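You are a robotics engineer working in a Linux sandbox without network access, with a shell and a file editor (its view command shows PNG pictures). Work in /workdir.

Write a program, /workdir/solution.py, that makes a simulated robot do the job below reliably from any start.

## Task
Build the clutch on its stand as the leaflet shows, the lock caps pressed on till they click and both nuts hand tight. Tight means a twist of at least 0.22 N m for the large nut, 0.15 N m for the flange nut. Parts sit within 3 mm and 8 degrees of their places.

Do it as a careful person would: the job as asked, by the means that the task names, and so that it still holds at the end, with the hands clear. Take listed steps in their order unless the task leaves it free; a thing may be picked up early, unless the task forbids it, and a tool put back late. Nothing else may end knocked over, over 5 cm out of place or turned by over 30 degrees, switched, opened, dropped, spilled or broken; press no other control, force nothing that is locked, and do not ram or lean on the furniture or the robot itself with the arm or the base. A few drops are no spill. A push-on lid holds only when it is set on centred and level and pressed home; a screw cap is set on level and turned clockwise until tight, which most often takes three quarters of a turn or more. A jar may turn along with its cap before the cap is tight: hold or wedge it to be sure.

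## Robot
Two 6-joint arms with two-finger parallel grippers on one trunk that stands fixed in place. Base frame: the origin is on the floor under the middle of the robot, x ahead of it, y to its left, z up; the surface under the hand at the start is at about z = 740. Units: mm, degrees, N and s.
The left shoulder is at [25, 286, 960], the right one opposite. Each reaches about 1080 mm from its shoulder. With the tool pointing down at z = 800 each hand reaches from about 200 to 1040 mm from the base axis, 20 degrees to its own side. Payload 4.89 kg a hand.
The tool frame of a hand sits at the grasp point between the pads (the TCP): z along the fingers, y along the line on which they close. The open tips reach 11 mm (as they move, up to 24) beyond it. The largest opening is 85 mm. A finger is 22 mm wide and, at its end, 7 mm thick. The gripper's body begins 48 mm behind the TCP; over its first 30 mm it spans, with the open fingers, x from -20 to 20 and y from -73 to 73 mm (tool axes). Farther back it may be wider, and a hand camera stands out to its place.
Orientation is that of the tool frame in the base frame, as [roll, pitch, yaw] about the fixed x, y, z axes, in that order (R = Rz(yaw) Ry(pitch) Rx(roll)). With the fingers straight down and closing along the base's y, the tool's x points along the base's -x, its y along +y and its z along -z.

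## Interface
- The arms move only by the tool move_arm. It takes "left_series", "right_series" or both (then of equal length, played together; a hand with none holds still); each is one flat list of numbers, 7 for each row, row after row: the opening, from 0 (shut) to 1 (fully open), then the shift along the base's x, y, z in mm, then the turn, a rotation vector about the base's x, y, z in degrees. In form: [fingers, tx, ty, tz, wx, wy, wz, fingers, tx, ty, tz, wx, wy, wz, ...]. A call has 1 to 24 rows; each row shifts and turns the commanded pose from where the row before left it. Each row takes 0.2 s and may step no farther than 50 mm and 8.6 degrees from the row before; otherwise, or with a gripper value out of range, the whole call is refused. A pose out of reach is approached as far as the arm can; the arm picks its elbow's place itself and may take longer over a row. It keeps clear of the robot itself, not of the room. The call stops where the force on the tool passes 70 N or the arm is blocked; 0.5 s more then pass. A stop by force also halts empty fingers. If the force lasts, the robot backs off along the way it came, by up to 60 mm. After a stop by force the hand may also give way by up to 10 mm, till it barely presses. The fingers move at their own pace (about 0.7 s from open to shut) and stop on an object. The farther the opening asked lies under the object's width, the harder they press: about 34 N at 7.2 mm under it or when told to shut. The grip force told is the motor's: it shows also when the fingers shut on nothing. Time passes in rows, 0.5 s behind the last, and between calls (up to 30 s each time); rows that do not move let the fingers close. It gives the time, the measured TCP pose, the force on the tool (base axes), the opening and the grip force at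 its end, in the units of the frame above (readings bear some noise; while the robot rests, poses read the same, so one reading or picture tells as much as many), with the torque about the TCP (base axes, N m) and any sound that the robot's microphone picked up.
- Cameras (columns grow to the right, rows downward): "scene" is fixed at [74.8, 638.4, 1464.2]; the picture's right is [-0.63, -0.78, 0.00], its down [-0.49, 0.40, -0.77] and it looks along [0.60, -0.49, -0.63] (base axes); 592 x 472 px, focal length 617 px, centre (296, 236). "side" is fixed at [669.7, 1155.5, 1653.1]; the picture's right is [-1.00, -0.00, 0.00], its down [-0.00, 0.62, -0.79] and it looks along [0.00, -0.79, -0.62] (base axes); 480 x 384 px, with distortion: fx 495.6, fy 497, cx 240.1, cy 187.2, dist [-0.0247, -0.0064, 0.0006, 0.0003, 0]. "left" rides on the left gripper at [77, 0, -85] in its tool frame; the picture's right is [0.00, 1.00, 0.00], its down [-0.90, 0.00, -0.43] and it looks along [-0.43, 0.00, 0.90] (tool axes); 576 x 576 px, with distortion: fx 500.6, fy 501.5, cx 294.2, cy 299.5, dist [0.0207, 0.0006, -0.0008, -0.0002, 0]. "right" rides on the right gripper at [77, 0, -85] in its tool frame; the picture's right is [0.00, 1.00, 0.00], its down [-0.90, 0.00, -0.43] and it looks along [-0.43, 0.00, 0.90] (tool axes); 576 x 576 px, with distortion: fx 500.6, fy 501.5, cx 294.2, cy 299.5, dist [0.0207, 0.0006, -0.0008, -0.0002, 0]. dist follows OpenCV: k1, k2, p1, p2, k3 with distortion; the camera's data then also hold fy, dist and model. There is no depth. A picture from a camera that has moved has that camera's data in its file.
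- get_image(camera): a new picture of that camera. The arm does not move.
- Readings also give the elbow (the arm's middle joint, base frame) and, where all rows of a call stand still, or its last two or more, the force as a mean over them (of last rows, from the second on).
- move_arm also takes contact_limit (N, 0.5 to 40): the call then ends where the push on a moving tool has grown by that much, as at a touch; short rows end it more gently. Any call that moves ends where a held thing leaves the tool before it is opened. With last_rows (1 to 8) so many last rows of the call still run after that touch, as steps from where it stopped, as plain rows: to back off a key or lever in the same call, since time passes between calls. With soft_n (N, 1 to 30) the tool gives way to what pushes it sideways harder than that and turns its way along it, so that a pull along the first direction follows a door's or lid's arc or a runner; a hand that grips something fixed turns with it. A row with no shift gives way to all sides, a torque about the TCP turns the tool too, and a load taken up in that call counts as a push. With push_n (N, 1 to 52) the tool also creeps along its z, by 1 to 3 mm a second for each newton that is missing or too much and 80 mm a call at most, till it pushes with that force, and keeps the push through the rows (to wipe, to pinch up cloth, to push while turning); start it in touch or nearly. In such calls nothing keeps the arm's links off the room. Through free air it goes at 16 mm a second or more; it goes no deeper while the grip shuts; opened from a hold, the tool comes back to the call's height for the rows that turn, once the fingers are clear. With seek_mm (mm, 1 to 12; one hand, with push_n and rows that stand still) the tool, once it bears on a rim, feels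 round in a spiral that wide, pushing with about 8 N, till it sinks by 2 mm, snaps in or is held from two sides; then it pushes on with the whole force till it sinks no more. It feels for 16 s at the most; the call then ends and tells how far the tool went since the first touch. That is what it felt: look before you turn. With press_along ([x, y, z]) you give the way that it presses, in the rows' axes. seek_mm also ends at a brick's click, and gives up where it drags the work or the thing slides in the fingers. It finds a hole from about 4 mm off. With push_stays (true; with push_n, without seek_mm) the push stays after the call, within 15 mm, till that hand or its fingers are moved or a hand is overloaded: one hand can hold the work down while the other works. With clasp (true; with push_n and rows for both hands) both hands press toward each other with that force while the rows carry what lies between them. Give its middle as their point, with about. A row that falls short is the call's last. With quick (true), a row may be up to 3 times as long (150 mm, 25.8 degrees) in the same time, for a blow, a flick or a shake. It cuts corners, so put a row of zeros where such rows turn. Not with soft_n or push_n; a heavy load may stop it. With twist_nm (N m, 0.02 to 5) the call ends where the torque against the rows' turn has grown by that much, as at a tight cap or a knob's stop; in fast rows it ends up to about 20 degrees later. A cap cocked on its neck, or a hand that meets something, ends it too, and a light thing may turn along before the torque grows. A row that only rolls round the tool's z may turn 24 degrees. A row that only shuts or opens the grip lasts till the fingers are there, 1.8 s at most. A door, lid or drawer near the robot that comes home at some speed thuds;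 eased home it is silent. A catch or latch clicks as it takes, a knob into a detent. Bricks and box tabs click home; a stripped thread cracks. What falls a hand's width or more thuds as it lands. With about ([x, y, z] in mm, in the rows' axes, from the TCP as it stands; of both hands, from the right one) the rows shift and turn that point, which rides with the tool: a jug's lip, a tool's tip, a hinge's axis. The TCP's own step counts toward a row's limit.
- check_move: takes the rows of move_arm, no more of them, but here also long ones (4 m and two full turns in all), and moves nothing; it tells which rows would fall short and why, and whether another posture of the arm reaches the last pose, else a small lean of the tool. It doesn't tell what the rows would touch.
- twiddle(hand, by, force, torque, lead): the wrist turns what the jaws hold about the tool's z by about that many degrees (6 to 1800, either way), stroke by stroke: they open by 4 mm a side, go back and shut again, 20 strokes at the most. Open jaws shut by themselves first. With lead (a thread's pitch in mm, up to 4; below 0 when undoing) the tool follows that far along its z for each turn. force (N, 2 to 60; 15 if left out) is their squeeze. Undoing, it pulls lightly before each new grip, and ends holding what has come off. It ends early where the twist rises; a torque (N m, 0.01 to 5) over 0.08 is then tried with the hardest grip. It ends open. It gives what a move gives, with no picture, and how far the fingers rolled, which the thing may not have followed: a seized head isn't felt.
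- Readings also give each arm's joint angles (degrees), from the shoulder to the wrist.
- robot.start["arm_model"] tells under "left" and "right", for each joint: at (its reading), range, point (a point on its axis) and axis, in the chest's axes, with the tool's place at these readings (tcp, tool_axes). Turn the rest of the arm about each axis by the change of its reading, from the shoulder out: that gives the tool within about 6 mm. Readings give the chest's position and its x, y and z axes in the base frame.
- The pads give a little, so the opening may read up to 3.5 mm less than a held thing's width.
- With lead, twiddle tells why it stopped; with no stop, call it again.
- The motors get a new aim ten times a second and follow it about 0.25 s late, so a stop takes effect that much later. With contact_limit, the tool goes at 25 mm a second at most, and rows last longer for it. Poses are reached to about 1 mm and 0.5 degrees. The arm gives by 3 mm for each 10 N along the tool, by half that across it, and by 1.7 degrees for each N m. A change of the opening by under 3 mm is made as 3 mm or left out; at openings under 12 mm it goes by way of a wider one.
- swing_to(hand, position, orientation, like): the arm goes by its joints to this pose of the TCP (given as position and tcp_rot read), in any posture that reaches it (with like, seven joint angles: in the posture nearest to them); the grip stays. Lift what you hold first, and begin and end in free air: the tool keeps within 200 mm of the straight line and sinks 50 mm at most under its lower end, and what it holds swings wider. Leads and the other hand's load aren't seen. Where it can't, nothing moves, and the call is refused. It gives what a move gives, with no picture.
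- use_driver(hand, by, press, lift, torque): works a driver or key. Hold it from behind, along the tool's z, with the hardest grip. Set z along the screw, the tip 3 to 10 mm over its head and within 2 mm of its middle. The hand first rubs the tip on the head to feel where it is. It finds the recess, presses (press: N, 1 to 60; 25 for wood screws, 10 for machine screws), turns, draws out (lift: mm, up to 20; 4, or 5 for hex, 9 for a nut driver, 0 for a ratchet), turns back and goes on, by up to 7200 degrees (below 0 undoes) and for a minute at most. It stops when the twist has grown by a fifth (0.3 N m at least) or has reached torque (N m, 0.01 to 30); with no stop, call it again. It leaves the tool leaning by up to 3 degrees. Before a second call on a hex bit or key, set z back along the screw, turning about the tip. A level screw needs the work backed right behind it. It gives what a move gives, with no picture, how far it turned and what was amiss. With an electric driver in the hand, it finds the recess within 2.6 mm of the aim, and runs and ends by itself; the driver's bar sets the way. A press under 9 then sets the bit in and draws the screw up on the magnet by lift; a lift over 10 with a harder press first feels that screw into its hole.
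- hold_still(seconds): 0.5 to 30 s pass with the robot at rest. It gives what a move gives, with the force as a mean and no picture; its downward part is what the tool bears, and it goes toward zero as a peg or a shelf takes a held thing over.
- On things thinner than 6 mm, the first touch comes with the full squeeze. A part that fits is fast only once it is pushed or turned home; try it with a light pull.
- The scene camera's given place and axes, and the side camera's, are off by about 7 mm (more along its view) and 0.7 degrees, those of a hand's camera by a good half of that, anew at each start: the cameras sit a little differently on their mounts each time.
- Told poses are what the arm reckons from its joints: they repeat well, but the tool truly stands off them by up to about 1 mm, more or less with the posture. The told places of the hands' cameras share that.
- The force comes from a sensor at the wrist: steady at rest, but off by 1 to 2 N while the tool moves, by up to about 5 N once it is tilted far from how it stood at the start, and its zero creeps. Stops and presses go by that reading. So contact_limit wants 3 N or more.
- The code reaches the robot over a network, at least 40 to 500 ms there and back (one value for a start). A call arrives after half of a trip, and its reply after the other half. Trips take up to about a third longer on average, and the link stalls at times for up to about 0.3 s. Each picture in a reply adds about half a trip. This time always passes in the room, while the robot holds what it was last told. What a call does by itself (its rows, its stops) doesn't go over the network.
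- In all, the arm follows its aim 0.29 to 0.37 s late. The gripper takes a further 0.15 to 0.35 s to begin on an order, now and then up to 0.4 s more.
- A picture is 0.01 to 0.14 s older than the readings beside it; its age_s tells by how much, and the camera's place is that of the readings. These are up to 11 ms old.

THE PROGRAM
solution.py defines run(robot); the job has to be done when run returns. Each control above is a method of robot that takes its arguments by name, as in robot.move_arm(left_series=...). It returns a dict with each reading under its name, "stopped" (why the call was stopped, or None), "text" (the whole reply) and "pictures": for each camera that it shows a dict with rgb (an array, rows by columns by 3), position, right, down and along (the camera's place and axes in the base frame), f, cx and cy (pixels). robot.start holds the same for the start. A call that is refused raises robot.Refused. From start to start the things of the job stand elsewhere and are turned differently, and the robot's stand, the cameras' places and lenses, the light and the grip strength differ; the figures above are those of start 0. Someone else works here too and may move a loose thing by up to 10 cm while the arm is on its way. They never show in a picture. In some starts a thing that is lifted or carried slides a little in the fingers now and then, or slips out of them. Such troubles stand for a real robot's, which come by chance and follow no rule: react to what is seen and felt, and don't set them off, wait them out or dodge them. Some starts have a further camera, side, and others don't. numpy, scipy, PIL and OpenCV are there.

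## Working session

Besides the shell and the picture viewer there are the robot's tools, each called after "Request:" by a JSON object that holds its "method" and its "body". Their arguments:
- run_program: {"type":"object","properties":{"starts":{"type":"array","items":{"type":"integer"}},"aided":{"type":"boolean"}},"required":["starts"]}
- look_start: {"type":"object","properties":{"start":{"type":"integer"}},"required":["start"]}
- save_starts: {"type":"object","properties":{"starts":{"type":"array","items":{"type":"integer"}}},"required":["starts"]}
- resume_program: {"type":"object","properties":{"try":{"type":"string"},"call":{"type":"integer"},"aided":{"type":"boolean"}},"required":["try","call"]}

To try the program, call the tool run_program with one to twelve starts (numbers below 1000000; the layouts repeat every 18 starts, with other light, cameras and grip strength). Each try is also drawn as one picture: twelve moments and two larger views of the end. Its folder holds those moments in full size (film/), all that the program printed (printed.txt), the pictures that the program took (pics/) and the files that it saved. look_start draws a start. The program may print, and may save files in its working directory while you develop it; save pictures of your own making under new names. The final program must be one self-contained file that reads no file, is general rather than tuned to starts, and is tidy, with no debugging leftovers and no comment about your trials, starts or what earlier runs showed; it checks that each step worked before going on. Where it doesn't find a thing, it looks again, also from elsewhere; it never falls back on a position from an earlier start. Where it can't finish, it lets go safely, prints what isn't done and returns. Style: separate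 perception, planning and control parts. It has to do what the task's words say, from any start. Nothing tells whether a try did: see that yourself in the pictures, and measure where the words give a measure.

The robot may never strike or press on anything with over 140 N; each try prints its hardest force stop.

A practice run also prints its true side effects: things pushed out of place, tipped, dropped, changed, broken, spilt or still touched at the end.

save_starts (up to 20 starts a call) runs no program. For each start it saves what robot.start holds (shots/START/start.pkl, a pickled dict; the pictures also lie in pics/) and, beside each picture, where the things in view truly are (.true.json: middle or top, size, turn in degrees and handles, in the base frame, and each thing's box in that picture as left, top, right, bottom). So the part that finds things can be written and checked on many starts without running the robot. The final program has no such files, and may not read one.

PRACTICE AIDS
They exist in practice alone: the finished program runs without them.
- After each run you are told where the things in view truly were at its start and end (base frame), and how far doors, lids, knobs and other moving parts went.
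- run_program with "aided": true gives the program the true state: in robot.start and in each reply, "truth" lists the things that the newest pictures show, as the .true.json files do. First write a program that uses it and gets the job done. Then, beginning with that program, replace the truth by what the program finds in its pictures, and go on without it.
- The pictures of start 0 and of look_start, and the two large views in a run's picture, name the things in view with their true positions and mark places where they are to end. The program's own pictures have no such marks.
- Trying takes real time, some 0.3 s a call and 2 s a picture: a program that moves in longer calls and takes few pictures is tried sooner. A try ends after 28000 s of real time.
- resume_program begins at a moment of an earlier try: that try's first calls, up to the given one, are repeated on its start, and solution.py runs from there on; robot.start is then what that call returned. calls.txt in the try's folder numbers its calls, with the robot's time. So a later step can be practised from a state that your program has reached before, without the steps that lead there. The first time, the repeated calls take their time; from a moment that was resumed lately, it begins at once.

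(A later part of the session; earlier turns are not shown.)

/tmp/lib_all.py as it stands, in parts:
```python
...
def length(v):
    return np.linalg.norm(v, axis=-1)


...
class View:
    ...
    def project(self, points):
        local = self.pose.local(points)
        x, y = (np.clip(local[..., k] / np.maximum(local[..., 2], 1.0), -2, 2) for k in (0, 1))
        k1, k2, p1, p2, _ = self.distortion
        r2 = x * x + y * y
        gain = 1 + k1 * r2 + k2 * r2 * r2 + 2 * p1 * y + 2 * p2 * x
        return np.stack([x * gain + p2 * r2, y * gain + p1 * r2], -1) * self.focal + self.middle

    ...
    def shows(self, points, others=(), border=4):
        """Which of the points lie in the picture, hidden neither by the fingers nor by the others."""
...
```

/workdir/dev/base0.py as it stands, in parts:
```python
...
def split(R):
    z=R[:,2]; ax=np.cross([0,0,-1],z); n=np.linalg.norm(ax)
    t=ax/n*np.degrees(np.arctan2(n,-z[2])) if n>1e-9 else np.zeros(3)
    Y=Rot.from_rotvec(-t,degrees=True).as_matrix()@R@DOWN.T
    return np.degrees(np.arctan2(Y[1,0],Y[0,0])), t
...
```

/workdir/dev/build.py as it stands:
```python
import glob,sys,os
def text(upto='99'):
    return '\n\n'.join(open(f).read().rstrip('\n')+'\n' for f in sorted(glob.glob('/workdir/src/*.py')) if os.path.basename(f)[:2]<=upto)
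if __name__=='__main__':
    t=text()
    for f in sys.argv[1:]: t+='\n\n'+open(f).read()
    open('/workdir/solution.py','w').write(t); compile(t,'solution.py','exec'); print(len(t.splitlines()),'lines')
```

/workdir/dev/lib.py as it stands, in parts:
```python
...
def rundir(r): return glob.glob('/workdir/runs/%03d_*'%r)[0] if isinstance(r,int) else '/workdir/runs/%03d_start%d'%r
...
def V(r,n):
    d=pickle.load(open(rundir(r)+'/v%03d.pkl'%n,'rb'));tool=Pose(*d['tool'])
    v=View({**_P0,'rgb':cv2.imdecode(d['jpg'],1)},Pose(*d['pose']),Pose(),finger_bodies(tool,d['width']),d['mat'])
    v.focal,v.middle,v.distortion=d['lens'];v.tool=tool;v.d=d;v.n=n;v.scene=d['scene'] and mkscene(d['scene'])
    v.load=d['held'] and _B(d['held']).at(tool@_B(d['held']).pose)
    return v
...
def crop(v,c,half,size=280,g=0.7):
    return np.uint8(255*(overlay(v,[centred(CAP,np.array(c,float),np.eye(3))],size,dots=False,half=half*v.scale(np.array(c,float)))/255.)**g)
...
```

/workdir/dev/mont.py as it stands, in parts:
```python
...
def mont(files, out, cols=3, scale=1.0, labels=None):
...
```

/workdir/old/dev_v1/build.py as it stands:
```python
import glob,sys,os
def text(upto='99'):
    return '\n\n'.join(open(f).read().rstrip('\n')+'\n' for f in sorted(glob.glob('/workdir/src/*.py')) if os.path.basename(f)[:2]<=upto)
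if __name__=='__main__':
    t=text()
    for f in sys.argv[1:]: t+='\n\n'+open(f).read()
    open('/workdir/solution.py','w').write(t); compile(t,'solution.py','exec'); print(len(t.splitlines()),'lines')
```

Request:
{"method": "run_program", "body": {"starts": [75,76,78,79,80,82,83,84]}}

```text
start 75: the program ran to its end; ended at 2250 s after 873 calls; force stops 0; side effects: none; picture: runs/039_start75/film.png
truly, at the start (base frame, mm): clutch stand middle [789.0, -57.0, 787.0], turned -149.0 degrees; drive plate middle [785.0, 146.0, 777.0], turned -89.0 degrees; clutch drum middle [781.0, 290.0, 771.0], turned -89.0 degrees; retaining ring middle [568.0, 331.0, 753.0], turned -2.0 degrees; brass spacer middle [678.0, 110.0, 756.0], turned -89.0 degrees; thick washer middle [602.0, 174.0, 761.0], turned -89.0 degrees; clutch shoe middle [533.0, -401.0, 759.0], turned 164.0 degrees; rubber damper middle [606.0, -247.0, 755.0], turned -57.0 degrees; clutch spring middle [761.0, -290.0, 753.0], turned 0.0 degrees; clutch shoe middle [781.0, -392.0, 762.0], turned -63.0 degrees; rubber damper middle [831.0, -332.0, 755.0], turned -67.0 degrees; clutch spring middle [590.0, -304.0, 753.0], turned 45.0 degrees; clutch shoe middle [754.0, -530.0, 761.0], turned 17.0 degrees; rubber damper middle [823.0, -480.0, 755.0], turned 16.0 degrees; clutch spring middle [682.0, -509.0, 753.0], turned 172.0 degrees; large nut middle [684.0, 304.0, 754.0], turned 11.0 degrees
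truly, at the end (base frame, mm): clutch stand middle [789.0, -57.0, 787.0], turned -149.0 degrees; drive plate middle [789.0, -57.0, 788.0], turned -127.0 degrees; clutch drum middle [789.0, -57.0, 798.0], turned -129.0 degrees; retaining ring middle [789.0, -56.0, 799.0], turned -127.0 degrees; brass spacer middle [789.0, -57.0, 795.0], turned -121.0 degrees; thick washer middle [789.0, -56.0, 822.0], turned -102.0 degrees; clutch shoe middle [800.0, -90.0, 790.0], turned -75.0 degrees; clutch spring middle [782.0, -32.0, 799.0], turned -164.0 degrees; clutch shoe middle [754.0, -49.0, 790.0], turned 165.0 degrees; clutch shoe middle [813.0, -30.0, 790.0], turned 45.0 degrees; clutch spring middle [770.0, -75.0, 799.0], turned -45.0 degrees; large nut middle [789.0, -57.0, 782.0], turned -148.0 degrees; flange nut middle [789.0, -57.0, 830.0], turned 105.0 degrees; lock cap middle [772.0, -96.0, 801.0], turned 132.0 degrees; shoe parts board middle [700.0, -380.0, 751.0], turned -90.0 degrees
the clutch is built

start 76: the program ran to its end; ended at 1490 s after 657 calls; force stops 0; side effects: none; picture: runs/039_start76/film.png
truly, at the start (base frame, mm): clutch stand middle [623.0, 21.0, 787.0], turned -6.0 degrees; drive plate middle [648.0, 246.0, 777.0], turned -91.0 degrees; clutch drum middle [652.0, 390.0, 771.0], turned -91.0 degrees; retaining ring middle [523.0, 478.0, 752.0], turned 88.0 degrees; brass spacer middle [520.0, 146.0, 747.0], turned -16.0 degrees; thick washer middle [467.0, 282.0, 761.0], turned -91.0 degrees; clutch shoe middle [623.0, -340.0, 762.0], turned 131.0 degrees; clutch spring middle [403.0, -364.0, 753.0], turned 111.0 degrees; clutch shoe middle [531.0, -280.0, 762.0], turned -174.0 degrees; rubber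 damper middle [714.0, -248.0, 746.0], turned 125.0 degrees; clutch spring middle [441.0, -312.0, 753.0], turned 178.0 degrees; clutch shoe middle [576.0, -455.0, 758.0], turned 173.0 degrees; rubber damper middle [677.0, -467.0, 746.0], turned -8.0 degrees; clutch spring middle [413.0, -154.0, 753.0], turned -13.0 degrees; large nut middle [541.0, 245.0, 754.0], turned 175.0 degrees; flange nut middle [431.0, 221.0, 755.0], turned 78.0 degrees
truly, at the end (base frame, mm): clutch stand middle [623.0, 21.0, 787.0], turned -6.0 degrees; drive plate middle [623.0, 22.0, 788.0], turned -130.0 degrees; clutch drum middle [652.0, 390.0, 771.0], turned -91.0 degrees; retaining ring middle [523.0, 478.0, 752.0], turned 88.0 degrees; brass spacer middle [520.0, 146.0, 747.0], turned -16.0 degrees; thick washer middle [467.0, 282.0, 761.0], turned -91.0 degrees; clutch shoe middle [650.0, 42.0, 790.0], turned 45.0 degrees; rubber damper middle [630.0, 64.0, 783.0], turned 59.0 degrees; clutch spring middle [403.0, -364.0, 753.0], turned 111.0 degrees; clutch shoe middle [588.0, 31.0, 790.0], turned 162.0 degrees; rubber damper middle [582.0, 7.0, 783.0], turned 165.0 degrees; clutch shoe middle [632.0, -13.0, 790.0], turned -78.0 degrees; rubber damper middle [656.0, -6.0, 783.0], turned 0.0 degrees; large nut middle [623.0, 21.0, 782.0], turned 33.0 degrees; flange nut middle [431.0, 221.0, 755.0], turned 78.0 degrees; lock cap middle [492.0, -153.0, 754.0], turned 47.0 degrees
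aborted

start 78: the program ran to its end; ended at 1334 s after 514 calls; force stops 0; side effects: none; picture: runs/039_start78/film.png
truly, at the start (base frame, mm): clutch stand middle [691.0, 38.0, 787.0], turned -177.0 degrees; drive plate middle [732.0, 248.0, 777.0], turned -90.0 degrees; clutch drum middle [764.0, 408.0, 771.0], turned 98.0 degrees; retaining ring middle [547.0, 463.0, 754.0], turned 112.0 degrees; brass spacer middle [600.0, 149.0, 747.0], turned -129.0 degrees; thick washer middle [550.0, 280.0, 761.0], turned -90.0 degrees; clutch shoe middle [774.0, -179.0, 762.0], turned 83.0 degrees; rubber damper middle [825.0, -383.0, 746.0], turned -19.0 degrees; clutch spring middle [558.0, -364.0, 753.0], turned 74.0 degrees; clutch shoe middle [697.0, -270.0, 762.0], turned 70.0 degrees; rubber damper middle [518.0, -315.0, 755.0], turned 75.0 degrees; clutch spring middle [503.0, -250.0, 753.0], turned -91.0 degrees; clutch shoe middle [736.0, -358.0, 762.0], turned -90.0 degrees; clutch spring middle [639.0, -403.0, 753.0], turned -115.0 degrees; large nut middle [551.0, 285.0, 754.0], turned -145.0 degrees; flange nut middle [623.0, 232.0, 755.0], turned 135.0 degrees
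truly, at the end (base frame, mm): clutch stand middle [691.0, 38.0, 787.0], turned -177.0 degrees; drive plate middle [691.0, 39.0, 788.0], turned -111.0 degrees; clutch drum middle [764.0, 408.0, 771.0], turned 98.0 degrees; retaining ring middle [547.0, 463.0, 754.0], turned 112.0 degrees; brass spacer middle [600.0, 149.0, 747.0], turned -129.0 degrees; thick washer middle [555.0, 351.0, 750.0], turned -155.0 degrees; clutch shoe middle [708.0, 6.0, 789.0], turned -63.0 degrees; rubber damper middle [685.0, 81.0, 783.0], turned 41.0 degrees; clutch spring middle [558.0, -364.0, 753.0], turned 74.0 degrees; clutch shoe middle [677.0, -80.0, 759.0], turned -177.0 degrees; rubber damper middle [732.0, 24.0, 783.0], turned 99.0 degrees; clutch spring middle [503.0, -250.0, 753.0], turned -91.0 degrees; clutch shoe middle [656.0, 37.0, 790.0], turned -179.0 degrees; rubber damper middle [658.0, 12.0, 783.0], turned -154.0 degrees; clutch spring middle [639.0, -403.0, 753.0], turned -115.0 degrees; large nut middle [691.0, 38.0, 782.0], turned -28.0 degrees
cannot go on: Unfinished('the shoe would not go on')
not done: shoe, shoe, spring, spring, spring, retaining ring, lock cap, lock cap, lock cap, spacer, drum, washer, flange nut

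start 79: the program ran to its end; ended at 872 s after 403 calls; force stops 0; side effects: none; picture: runs/039_start79/film.png
truly, at the start (base frame, mm): clutch stand middle [797.0, 25.0, 787.0], turned 46.0 degrees; drive plate middle [858.0, 240.0, 777.0], turned -92.0 degrees; clutch drum middle [941.0, 388.0, 771.0], turned -4.0 degrees; retaining ring middle [743.0, 465.0, 753.0], turned -49.0 degrees; brass spacer middle [750.0, 210.0, 756.0], turned -92.0 degrees; thick washer middle [678.0, 277.0, 761.0], turned -92.0 degrees; clutch shoe middle [863.0, -160.0, 762.0], turned 139.0 degrees; rubber damper middle [636.0, -258.0, 746.0], turned -111.0 degrees; clutch spring middle [692.0, -422.0, 744.0], turned 1.0 degrees; clutch shoe middle [873.0, -273.0, 762.0], turned -145.0 degrees; rubber damper middle [682.0, -219.0, 755.0], turned -1.0 degrees; clutch spring middle [726.0, -250.0, 753.0], turned -109.0 degrees; clutch shoe middle [869.0, -355.0, 762.0], turned 92.0 degrees; rubber damper middle [912.0, -438.0, 746.0], turned 23.0 degrees; clutch spring middle [777.0, -408.0, 753.0], turned 113.0 degrees; large nut middle [738.0, 343.0, 754.0], turned 109.0 degrees
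truly, at the end (base frame, mm): clutch stand middle [797.0, 25.0, 787.0], turned 46.0 degrees; drive plate middle [797.0, 25.0, 788.0], turned -109.0 degrees; clutch drum middle [941.0, 388.0, 771.0], turned -4.0 degrees; retaining ring middle [743.0, 465.0, 753.0], turned -49.0 degrees; brass spacer middle [750.0, 210.0, 756.0], turned -92.0 degrees; thick washer middle [678.0, 277.0, 761.0], turned -92.0 degrees; clutch shoe middle [863.0, -160.0, 762.0], turned 139.0 degrees; rubber damper middle [837.0, 11.0, 783.0], turned -97.0 degrees; clutch spring middle [692.0, -422.0, 744.0], turned 1.0 degrees; clutch shoe middle [873.0, -273.0, 762.0], turned -145.0 degrees; rubber damper middle [764.0, 5.0, 783.0], turned 0.0 degrees; clutch spring middle [726.0, -250.0, 753.0], turned -109.0 degrees; clutch shoe middle [761.0, 23.0, 801.0], turned -176.0 degrees; rubber damper middle [788.0, 68.0, 783.0], turned 86.0 degrees; clutch spring middle [777.0, -408.0, 753.0], turned 113.0 degrees; large nut middle [797.0, 25.0, 782.0], turned -144.0 degrees
aborted

start 80: the program ran to its end; ended at 728 s after 318 calls; force stops 0; side effects: none; picture: runs/039_start80/film.png
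truly, at the start (base frame, mm): clutch stand middle [606.0, -114.0, 787.0], turned 57.0 degrees; drive plate middle [629.0, 161.0, 777.0], turned -84.0 degrees; clutch drum middle [614.0, 304.0, 771.0], turned -84.0 degrees; retaining ring middle [448.0, 329.0, 754.0], turned 160.0 degrees; brass spacer middle [516.0, 28.0, 747.0], turned -85.0 degrees; thick washer middle [445.0, 174.0, 761.0], turned -84.0 degrees; clutch shoe middle [636.0, -288.0, 762.0], turned -90.0 degrees; rubber damper middle [447.0, -232.0, 746.0], turned 30.0 degrees; clutch spring middle [571.0, -264.0, 753.0], turned 85.0 degrees; clutch shoe middle [616.0, -377.0, 762.0], turned -102.0 degrees; rubber damper middle [424.0, -406.0, 755.0], turned 57.0 degrees; clutch spring middle [418.0, -351.0, 753.0], turned 141.0 degrees; clutch shoe middle [636.0, -458.0, 762.0], turned -90.0 degrees; rubber damper middle [643.0, -530.0, 746.0], turned -20.0 degrees; clutch spring middle [475.0, -497.0, 753.0], turned 29.0 degrees; large nut middle [706.0, 195.0, 752.0], turned -21.0 degrees
truly, at the end (base frame, mm): clutch stand middle [606.0, -114.0, 787.0], turned 57.0 degrees; drive plate middle [606.0, -114.0, 788.0], turned -46.0 degrees; clutch drum middle [614.0, 304.0, 771.0], turned -84.0 degrees; retaining ring middle [448.0, 329.0, 754.0], turned 160.0 degrees; brass spacer middle [516.0, 28.0, 747.0], turned -85.0 degrees; thick washer middle [445.0, 174.0, 761.0], turned -84.0 degrees; clutch shoe middle [636.0, -288.0, 762.0], turned -90.0 degrees; rubber damper middle [564.0, -101.0, 783.0], turned -64.0 degrees; clutch spring middle [571.0, -264.0, 753.0], turned 85.0 degrees; clutch shoe middle [616.0, -377.0, 762.0], turned -102.0 degrees; rubber damper middle [637.0,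 -84.0, 783.0], turned 91.0 degrees; clutch spring middle [418.0, -351.0, 753.0], turned 141.0 degrees; clutch shoe middle [585.0, -95.0, 802.0], turned 120.0 degrees; rubber damper middle [616.0, -155.0, 783.0], turned 44.0 degrees; clutch spring middle [475.0, -497.0, 753.0], turned 29.0 degrees; large nut middle [606.0, -114.0, 782.0], turned -102.0 degrees
cannot go on: Unfinished('the shoe would not go on')
not done: shoe, shoe, shoe, spring, spring, spring, retaining ring, lock cap, lock cap, lock cap, spacer, drum, washer, flange nut
aborted

start 82: the program ran to its end; ended at 1686 s after 679 calls; force stops 0; side effects: none; picture: runs/039_start82/film.png
truly, at the start (base frame, mm): clutch stand middle [486.0, 21.0, 787.0], turned -4.0 degrees; drive plate middle [577.0, 249.0, 777.0], turned -90.0 degrees; clutch drum middle [678.0, 381.0, 769.0], turned -180.0 degrees; retaining ring middle [401.0, 428.0, 754.0], turned -62.0 degrees; brass spacer middle [557.0, 134.0, 747.0], turned -65.0 degrees; thick washer middle [395.0, 281.0, 761.0], turned -90.0 degrees; clutch shoe middle [586.0, -188.0, 762.0], turned -90.0 degrees; rubber damper middle [498.0, -148.0, 755.0], turned -172.0 degrees; clutch spring middle [361.0, -365.0, 753.0], turned 165.0 degrees; clutch shoe middle [625.0, -304.0, 762.0], turned 100.0 degrees; rubber damper middle [466.0, -209.0, 755.0], turned 120.0 degrees; clutch spring middle [389.0, -231.0, 753.0], turned -90.0 degrees; clutch shoe middle [612.0, -460.0, 758.0], turned 177.0 degrees; rubber damper middle [491.0, -417.0, 755.0], turned -124.0 degrees; clutch spring middle [406.0, -440.0, 744.0], turned 34.0 degrees; large nut middle [409.0, 238.0, 754.0], turned 38.0 degrees
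truly, at the end (base frame, mm): clutch stand middle [486.0, 21.0, 787.0], turned -4.0 degrees; drive plate middle [487.0, 21.0, 788.0], turned -138.0 degrees; clutch drum middle [678.0, 381.0, 769.0], turned -180.0 degrees; retaining ring middle [401.0, 428.0, 754.0], turned -62.0 degrees; brass spacer middle [557.0, 134.0, 747.0], turned -65.0 degrees; thick washer middle [395.0, 281.0, 761.0], turned -90.0 degrees; clutch shoe middle [454.0, 36.0, 790.0], turned 154.0 degrees; clutch spring middle [361.0, -365.0, 753.0], turned 165.0 degrees; clutch shoe middle [491.0, -14.0, 790.0], turned -86.0 degrees; clutch spring middle [389.0, -231.0, 753.0], turned -90.0 degrees; clutch shoe middle [639.0, -73.0, 759.0], turned -132.0 degrees; clutch spring middle [406.0, -440.0, 744.0], turned 34.0 degrees; large nut middle [486.0, 21.0, 782.0], turned 90.0 degrees; flange nut middle [476.0, 232.0, 755.0], turned -62.0 degrees; lock cap middle [607.0, -135.0, 746.0], turned -3.0 degrees; lock cap middle [402.0, -285.0, 754.0], turned -37.0 degrees
cannot go on: Unfinished('no shoe is to be seen')
not done: shoe, spring, spring, spring, retaining ring, lock cap, lock cap, lock cap, spacer, drum, washer, flange nut

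start 83: the program ran to its end; ended at 1660 s after 649 calls; force stops 0; side effects: none; picture: runs/039_start83/film.png
truly, at the start (base frame, mm): clutch stand middle [707.0, 64.0, 787.0], turned -154.0 degrees; drive plate middle [682.0, 248.0, 777.0], turned -90.0 degrees; clutch drum middle [760.0, 431.0, 768.0], turned 96.0 degrees; retaining ring middle [480.0, 432.0, 754.0], turned -20.0 degrees; brass spacer middle [552.0, 135.0, 747.0], turned 142.0 degrees; thick washer middle [500.0, 280.0, 761.0], turned -90.0 degrees; clutch shoe middle [611.0, -134.0, 761.0], turned 26.0 degrees; clutch spring middle [454.0, -164.0, 753.0], turned -75.0 degrees; clutch shoe middle [467.0, -284.0, 762.0], turned 4.0 degrees; rubber damper middle [679.0, -233.0, 755.0], turned -73.0 degrees; clutch spring middle [537.0, -311.0, 756.0], turned 78.0 degrees; clutch shoe middle [666.0, -385.0, 762.0], turned 104.0 degrees; rubber damper middle [595.0, -360.0, 755.0], turned -90.0 degrees; clutch spring middle [767.0, -365.0, 744.0], turned -92.0 degrees; large nut middle [575.0, 280.0, 754.0], turned -90.0 degrees; flange nut middle [478.0, 212.0, 755.0], turned 56.0 degrees
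truly, at the end (base frame, mm): clutch stand middle [707.0, 64.0, 787.0], turned -154.0 degrees; drive plate middle [707.0, 64.0, 788.0], turned -117.0 degrees; clutch drum middle [760.0, 431.0, 768.0], turned 96.0 degrees; retaining ring middle [480.0, 432.0, 754.0], turned -20.0 degrees; brass spacer middle [552.0, 135.0, 747.0], turned 142.0 degrees; thick washer middle [500.0, 280.0, 761.0], turned -90.0 degrees; clutch shoe middle [723.0, 32.0, 790.0], turned -65.0 degrees; clutch spring middle [454.0, -164.0, 753.0], turned -75.0 degrees; clutch shoe middle [671.0, 66.0, 790.0], turned 175.0 degrees; clutch spring middle [537.0, -311.0, 756.0], turned 78.0 degrees; clutch shoe middle [702.0, -54.0, 759.0], turned 105.0 degrees; clutch spring middle [767.0, -365.0, 744.0], turned -92.0 degrees; large nut middle [707.0, 64.0, 782.0], turned 137.0 degrees; flange nut middle [478.0, 212.0, 755.0], turned 56.0 degrees; lock cap middle [762.0, -334.0, 745.0], turned -139.0 degrees; lock cap middle [563.0, -407.0, 754.0], turned 1.0 degrees
cannot go on: Unfinished('no shoe is to be seen')
not done: shoe, spring, spring, spring, retaining ring, lock cap, lock cap, lock cap, spacer, drum, washer, flange nut

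start 84: the program ran to its end; ended at 1532 s after 601 calls; force stops 0; side effects: none; picture: runs/039_start84/film.png
truly, at the start (base frame, mm): clutch stand middle [652.0, -61.0, 787.0], turned 60.0 degrees; drive plate middle [648.0, 150.0, 777.0], turned -89.0 degrees; clutch drum middle [695.0, 321.0, 770.0], turned 93.0 degrees; retaining ring middle [457.0, 350.0, 754.0], turned 71.0 degrees; brass spacer middle [567.0, 93.0, 756.0], turned -28.0 degrees; thick washer middle [466.0, 179.0, 761.0], turned -89.0 degrees; clutch shoe middle [677.0, -262.0, 762.0], turned -47.0 degrees; rubber damper middle [578.0, -242.0, 755.0], turned -124.0 degrees; clutch spring middle [528.0, -260.0, 753.0], turned -18.0 degrees; clutch shoe middle [444.0, -324.0, 762.0], turned -89.0 degrees; rubber damper middle [445.0, -430.0, 755.0], turned 120.0 degrees; clutch spring middle [720.0, -429.0, 744.0], turned -121.0 degrees; clutch shoe middle [617.0, -549.0, 758.0], turned 39.0 degrees; rubber damper middle [550.0, -512.0, 755.0], turned 55.0 degrees; clutch spring middle [476.0, -252.0, 753.0], turned 58.0 degrees; large nut middle [541.0, 180.0, 754.0], turned -89.0 degrees
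truly, at the end (base frame, mm): clutch stand middle [652.0, -61.0, 787.0], turned 60.0 degrees; drive plate middle [651.0, -61.0, 788.0], turned -127.0 degrees; clutch drum middle [695.0, 321.0, 770.0], turned 93.0 degrees; retaining ring middle [457.0, 350.0, 754.0], turned 71.0 degrees; brass spacer middle [567.0, 93.0, 756.0], turned -28.0 degrees; thick washer middle [466.0, 179.0, 761.0], turned -89.0 degrees; clutch shoe middle [679.0, -37.0, 789.0], turned 41.0 degrees; rubber damper middle [611.0, -78.0, 783.0], turned -97.0 degrees; clutch spring middle [528.0, -260.0, 753.0], turned -18.0 degrees; clutch shoe middle [616.0, -53.0, 790.0], turned 164.0 degrees; clutch spring middle [720.0, -429.0, 744.0], turned -121.0 degrees; clutch shoe middle [662.0, -95.0, 790.0], turned -74.0 degrees; rubber damper middle [686.0, -86.0, 783.0], turned 90.0 degrees; clutch spring middle [476.0, -252.0, 753.0], turned 58.0 degrees; large nut middle [652.0, -61.0, 782.0], turned 33.0 degrees; flange nut middle [420.0, 99.0, 755.0], turned -39.0 degrees
cannot go on: Unfinished('the shoe would not go on')
not done: shoe, spring, spring, spring, retaining ring, lock cap, lock cap, lock cap, spacer, drum, washer, flange nut
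aborted
```

```bash
cd /workdir; for s in 75 76 78 79 80 82 83 84; do echo -n "$s: "; grep DROP runs/039_start$s/log.txt | sed -E 's/.*DROP //; s/\.[0-9]*//g; s/ +/ /g; s/\[ /[/' | tr '\n' ';'; echo; done
cat > /tmp/a.py <<'EOF'
from lib import *
ims=[];lab=[]
for s,c in [(76,(640,35,790)),(78,(677,-80,759)),(79,(770,23,801)),(80,(590,-100,802)),(82,(639,-73,759)),(83,(702,-54,759)),(84,(670,-45,789))]:
    R=(39,s);k=0
    for n in sorted((int(f.split('/v')[-1][:-4]) for f in glob.glob(rundir(R)+'/v*.pkl')),reverse=True):
        v=V(R,n)
        if v.d['why'][0]=='look_at' and length(v.project(np.array(c,float))-v.middle)<200 and v.shows(np.array([c],float))[0]:
            ims.append(crop(v,c,62,300));lab.append('%d %d %s'%(s,n,v.d['why'][1]));k+=1
            if k==2: break
mont(ims,'/workdir/view/a.png',4,labels=lab)
EOF
dev/py /tmp/a.py
```

```text
75: drive plate [-0 52 118 ];large nut [-20 68 111];damper [-11 -106 93];shoe [-31 -6 116];shoe [9 -98 108];spring [-17 -16 113];spring [-16 -104 83];retaining ring [-11 33 125];washer [-50 62 109];
76: shoe [-31 -17 116];shoe [8 -33 122];shoe [-24 -17 119];
78: shoe [-21 -100 100];shoe [19 -30 116];
79: drive plate [-0 0 127];shoe [-35 -2 100];
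80: large nut [19 65 114];shoe [-21 29 116];
82: drive plate [0 0 127];damper [12 40 111];damper [-30 -119 78];damper [21 -47 109];shoe [41 -107 79];shoe [23 -74 116];shoe [39 -35 125];
83: large nut [-36 60 111];damper [-15 -11 111];damper [38 -19 111];shoe [-36 -25 116];shoe [11 -105 85];
84: damper [-8 16 109];shoe [-95 -89 84];shoe [-6 -175 81];shoe [24 -75 116];
```

View /workdir/view/a.png

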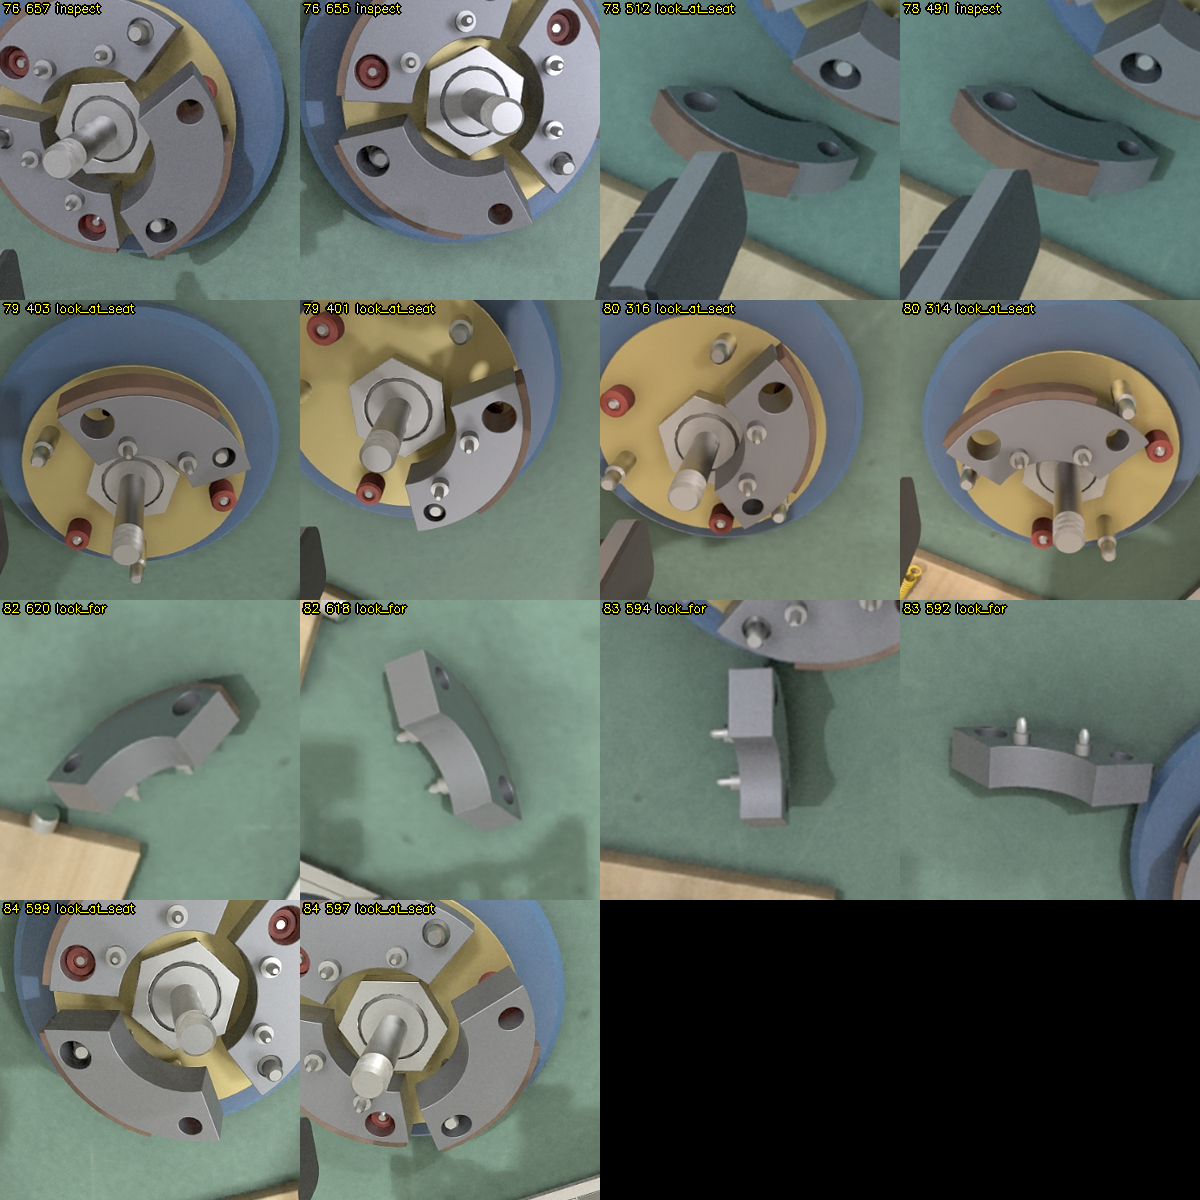

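```bash
cd /workdir/dev; python3 build.py; wc -l ../src/*.py ../solution.py; cat lg.sh; cat hook.py; cat /tmp/t2.py
```

```text
2220 lines
    15 ../src/00_head.py
   108 ../src/10_geometry.py
   315 ../src/20_shapes.py
   186 ../src/22_parts.py
    41 ../src/24_steps.py
   242 ../src/30_vision.py
   347 ../src/32_finding.py
    72 ../src/40_reach.py
   295 ../src/42_planner.py
    91 ../src/50_control.py
   229 ../src/52_skills.py
   257 ../src/60_job.py
  2220 ../solution.py
  4418 total
#!/bin/bash
# compact log
sed -E "s/stopped in row ([0-9]+) \((left|right) hand\): /STOP\1 /; s/the force on the tool changed.*/force/; s/the torque grew.*/twist/; s/'the (left|right) tool went since the first touch'/went/; s/ +/ /g; s/^ ?[0-9]+ //; s/'contact_limit'/cl/; s/\[ /[/g" /workdir/runs/$1/log.txt | grep -v -E "taken w|>> done" | cut -c1-${W:-150}
import pickle,time,os,sys,functools,io
np.set_printoptions(precision=2,suppress=True,linewidth=220)
_T0=time.time();_N=dict(call=0,pic=0,clock=0);_V=[]
def log(*a):
    with open('log.txt','a') as f: f.write('%4.0f %4.0f c%d '%(time.time()-_T0,_N['clock'],_N['call'])+' '.join(map(str,a))+'\n')
_print=print
class _Abort(BaseException): pass
def print(*a):
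    log('>>',*a);s=str(a[0])
    if s.startswith('done'): _N['bad']=0;return
    _print(*a);_N['bad']=_N.get('bad',0)+1
    if _N['bad']>PATIENCE: raise _Abort()
PATIENCE=3
def say(b): return '%s c(%.1f %.1f %.2f) yaw %.1f tilt %.1f s %.2f'%(b.kind.name,*b.centre,b.pose.yaw,b.pose.tilt,b.score) if b else 'None'
_KINDS={k.name:k for k in (*PARTS,*BOARDS,STAND,FINGER)}
def _b(b): return (b.kind.name,b.pose.p,b.pose.R,b.score)
def _B(t): return Body(_KINDS[t[0]],Pose(t[1],t[2]),t[3])
def _after(cls,name):
    def deco(g):
        f=getattr(cls,name)
        @functools.wraps(f)
        def w(self,*a,**k):
            r=f(self,*a,**k);g(self,r,*a,**k);return r
        setattr(cls,name,w)
    return deco
class _Rob:
    def __init__(s,r): s.r=r;s.start=r.start;s.Refused=r.Refused
    def get_image(s,**k): _N['call']+=1;return s.r.get_image(**k)
    def move_arm(s,**k): _N['call']+=1;r=s.r.move_arm(**k);_N['clock']=r['clock'];s.last=r;return r
@_after(Arm,'_take')
def _(a,r,rep): a.force=np.array(rep[a.side+'_wrist_force'],float)
@_after(Arm,'_send')
def _(a,r,rows,**k):
    rep=a.robot.last
    if a.stopped or rep.get('heard') or 'push_n' in k or sys._getframe(3).f_code.co_name=='tighten':
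        log('   send',{x:v for x,v in k.items() if x!='press_along'},'p',a.tool.p,'roll %.1f'%a.reach.posture(a.tool).roll,'F',a.force,'T',a.torque,'w',a.width,(a.stopped or '')[:100],{x:v for x,v in rep.items() if not x.startswith(('left','right','chest','stopped')) and x not in('text','clock','truth','pictures')} or '')
@_after(Arm,'look')
def _(a,v):
    v.n=_N['call'];j=_N.get('job');sc=j.scene;w=j.workers[a.side]
    pickle.dump(dict(jpg=cv2.imencode('.png',v.rgb)[1],lens=(v.focal,v.middle,v.distortion),pose=(v.pose.p,v.pose.R),tool=(a.tool.p,a.tool.R),width=a.width,mat=a.mat,side=a.side,why=[sys._getframe(i).f_code.co_name for i in(2,3)],
        held=w.held and _b(w.held),scene=sc and [[_b(b) for b in L] for L in(sc.built,sc.boards,sc.loose)]),open('v%03d.pkl'%v.n,'wb'))
_rec=Scene.recognise
def _r(s,kind,centre,views,hints=()):
    b=_rec(s,kind,centre,views,hints)
    if hints: log('  rec',[v.n for v in views],say(b),'d',b.centre-hints[0].centre,'gap %.1f'%(b.skin[:,2]-s.ground(b.centre[None])[0]).min());pickle.dump(([v.n for v in views],_b(b),centre,[_b(h) for h in hints]),open('r%03d.pkl'%views[0].n,'wb'))
    return b
Scene.recognise=_r
@_after(Job,'find_board')
def _(j,r,w,way): log('board',say(j.scene.boards[-1]),'mount',w.arm.mount.p,'offset',w.arm.offset,'bias',w.arm.bias,'\n'+'; '.join('%s %.2f'%(b.kind.name,b.score) for b in j.scene.loose))
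_take=Worker.take
def _t(w,g):
    log('  take',g.part.kind.name,'w %.0f gap %d cost %.1f spare %.1f lean %.0f yaw %.0f'%(g.width,g.gap,g.cost,g.spare,180-g.tool.tilt,yaw_and_lean(g.tool)[0]),'held',g.held.centre);_take(w,g)
@_after(Arm,'grip')
def _(a,r,o):
    if sys._getframe(2).f_code.co_name=='take': log('  grip %.1f -> %.1f'%(o,a.width),a.tool.p,a.force)
Worker.take=_t
_mh=Worker.measure_hold
def _m(w,v,**k):
    a=w.held;_mh(w,v,**k);b=w.held;log('  hold',v.n,'s %.2f'%b.score,'moved',b.centre-a.centre,turn_vector(b.pose.R@a.pose.R.T),'w',w.arm.width);pickle.dump(([v.n],_b(w.load)),open('r%03d.pkl'%v.n,'wb'))
Worker.measure_hold=_m
_tc=Scene.track_clutch
def _c(s,v,o=()):
    a=s.frame();_tc(s,v,o);b=s.frame();log('  track',(b.p-a.p)[:2],'%.2f'%(b.yaw-a.yaw))
Scene.track_clutch=_c
@_after(Worker,'insert')
def _(w,r,step,tw): log('  inserted',w.load.pose.p-(w.scene.frame(step.host)@step.seat).p,'F',w.arm.force)
def _save(j):
    S=dict(scene=[[_b(b) for b in L] for L in(j.scene.built,j.scene.boards,j.scene.loose)],level=j.scene.level,todo=len(j.to_do),side=j.worker.arm.side,
      arms={k:(w.arm.bias,w.arm.offset,(w.arm.mount.p,w.arm.mount.R),(w.arm.rig.p,w.arm.rig.R),w.arm.mat,w.arm.opening,w.arm.step_axes) for k,w in j.workers.items()},call=_N['call'])
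    pickle.dump(S,open('s%02d.pkl'%(len(STEPS)-len(j.to_do)),'wb'));log('STEP',len(STEPS)-len(j.to_do),j.to_do[0].kind.name)
_co=Job.carry_out
def _o(j,step):
    _save(j)
    if len(STEPS)-len(j.to_do)>=UNTIL: raise Unfinished('enough')
    _co(j,step)
Job.carry_out=_o
RESUME=None;UNTIL=99
def run(robot):
    if RESUME: robot.start['pictures']=pickle.load(open('/workdir/shots/0/start.pkl','rb'))['pictures']
    j=_N['job']=Job(_Rob(robot))
    if RESUME:
        S=pickle.load(open('/workdir/runs/'+RESUME,'rb'));sc=j.scene=Scene(_B(S['scene'][0][0]));sc.level=S['level'];sc.built,sc.boards,sc.loose=[[_B(t) for t in L] for L in S['scene']]
        j.to_do=j.to_do[-S['todo']:];j.worker=j.workers[S['side']];j.get_to_know_the_bench=lambda:None;_N['call']=S['call']
        for k,w in j.workers.items():
            a=w.arm;a.bias,a.offset,m,r,a.mat,a.opening,a.step_axes=S['arms'][k];a.mount=Pose(*m);a.rig=Pose(*r);a._take(robot.start);w.planner.scene=sc
    try: j.run()
    except _Abort: _print('aborted')
    log('END',time.strftime('%H:%M:%S'))
@_after(Worker,'feel_level')
def _(w,r,st): log('  FELT',w.arm.side,r and '%.2f'%(r-st.pose.p[2]),st.pose.p,w.arm.force)
@_after(Job,'calibrate')
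def _(j,r,w): log('  CAL',r.pose.p)
PATIENCE=9
_tr=Worker.travel;_seen=set();_R={}
def _t2(w,goal,height=TRAVEL_HEIGHT):
    k=len(_N['job'].to_do)
    if w.held and sys._getframe(2).f_code.co_name=='insert' and k not in _seen:
        _seen.add(k);rng=_R.setdefault('r',np.random.default_rng(int(abs(w.arm.mount.p[0])*1e6)))
        if rng.random()<{SHOE:0.8,DAMPER:0.3,SPRING:0.4,CAP:0.4}.get(w.held.kind,0.6):
            a=w.arm;G=[*w.planner.route(a.tool,goal,w.held),goal]
            rows=[r for s,g in zip((a.tool,*G),G) for r in a._rows(s,g,200)]
            d=length(flat(a.tool.p+np.cumsum(rows,0)[:,:3]-goal.p));j=int(np.argmax(d<rng.uniform(5,170)))
            j0=max(0,j-10);a._send(rows[:j0]);f=a.opening/85
            tail=(rows[j:j+2]+[np.zeros(6)]*2)[:3]
            a._take(a.robot.move_arm(**{a.side+'_series':[float(x) for r in rows[j0:j] for x in(f,*r)]+[float(x) for r in tail for x in((w.grasp.width+8)/85,*r)]}))
            log('DROP',w.held.kind.name,w.load.centre-w.scene.stand.pose.p);a.grip(a.opening);a.stopped='held thing left';w.check_hold()
    _tr(w,goal,height)
Worker.travel=_t2
_p2=print
def print(*a):
    if str(a[0]).startswith('  '):
        log('>>',*a);_N['bad']=_N.get('bad',0)+1
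        if _N['bad']>PATIENCE: raise _Abort()
    else: _p2(*a)
```

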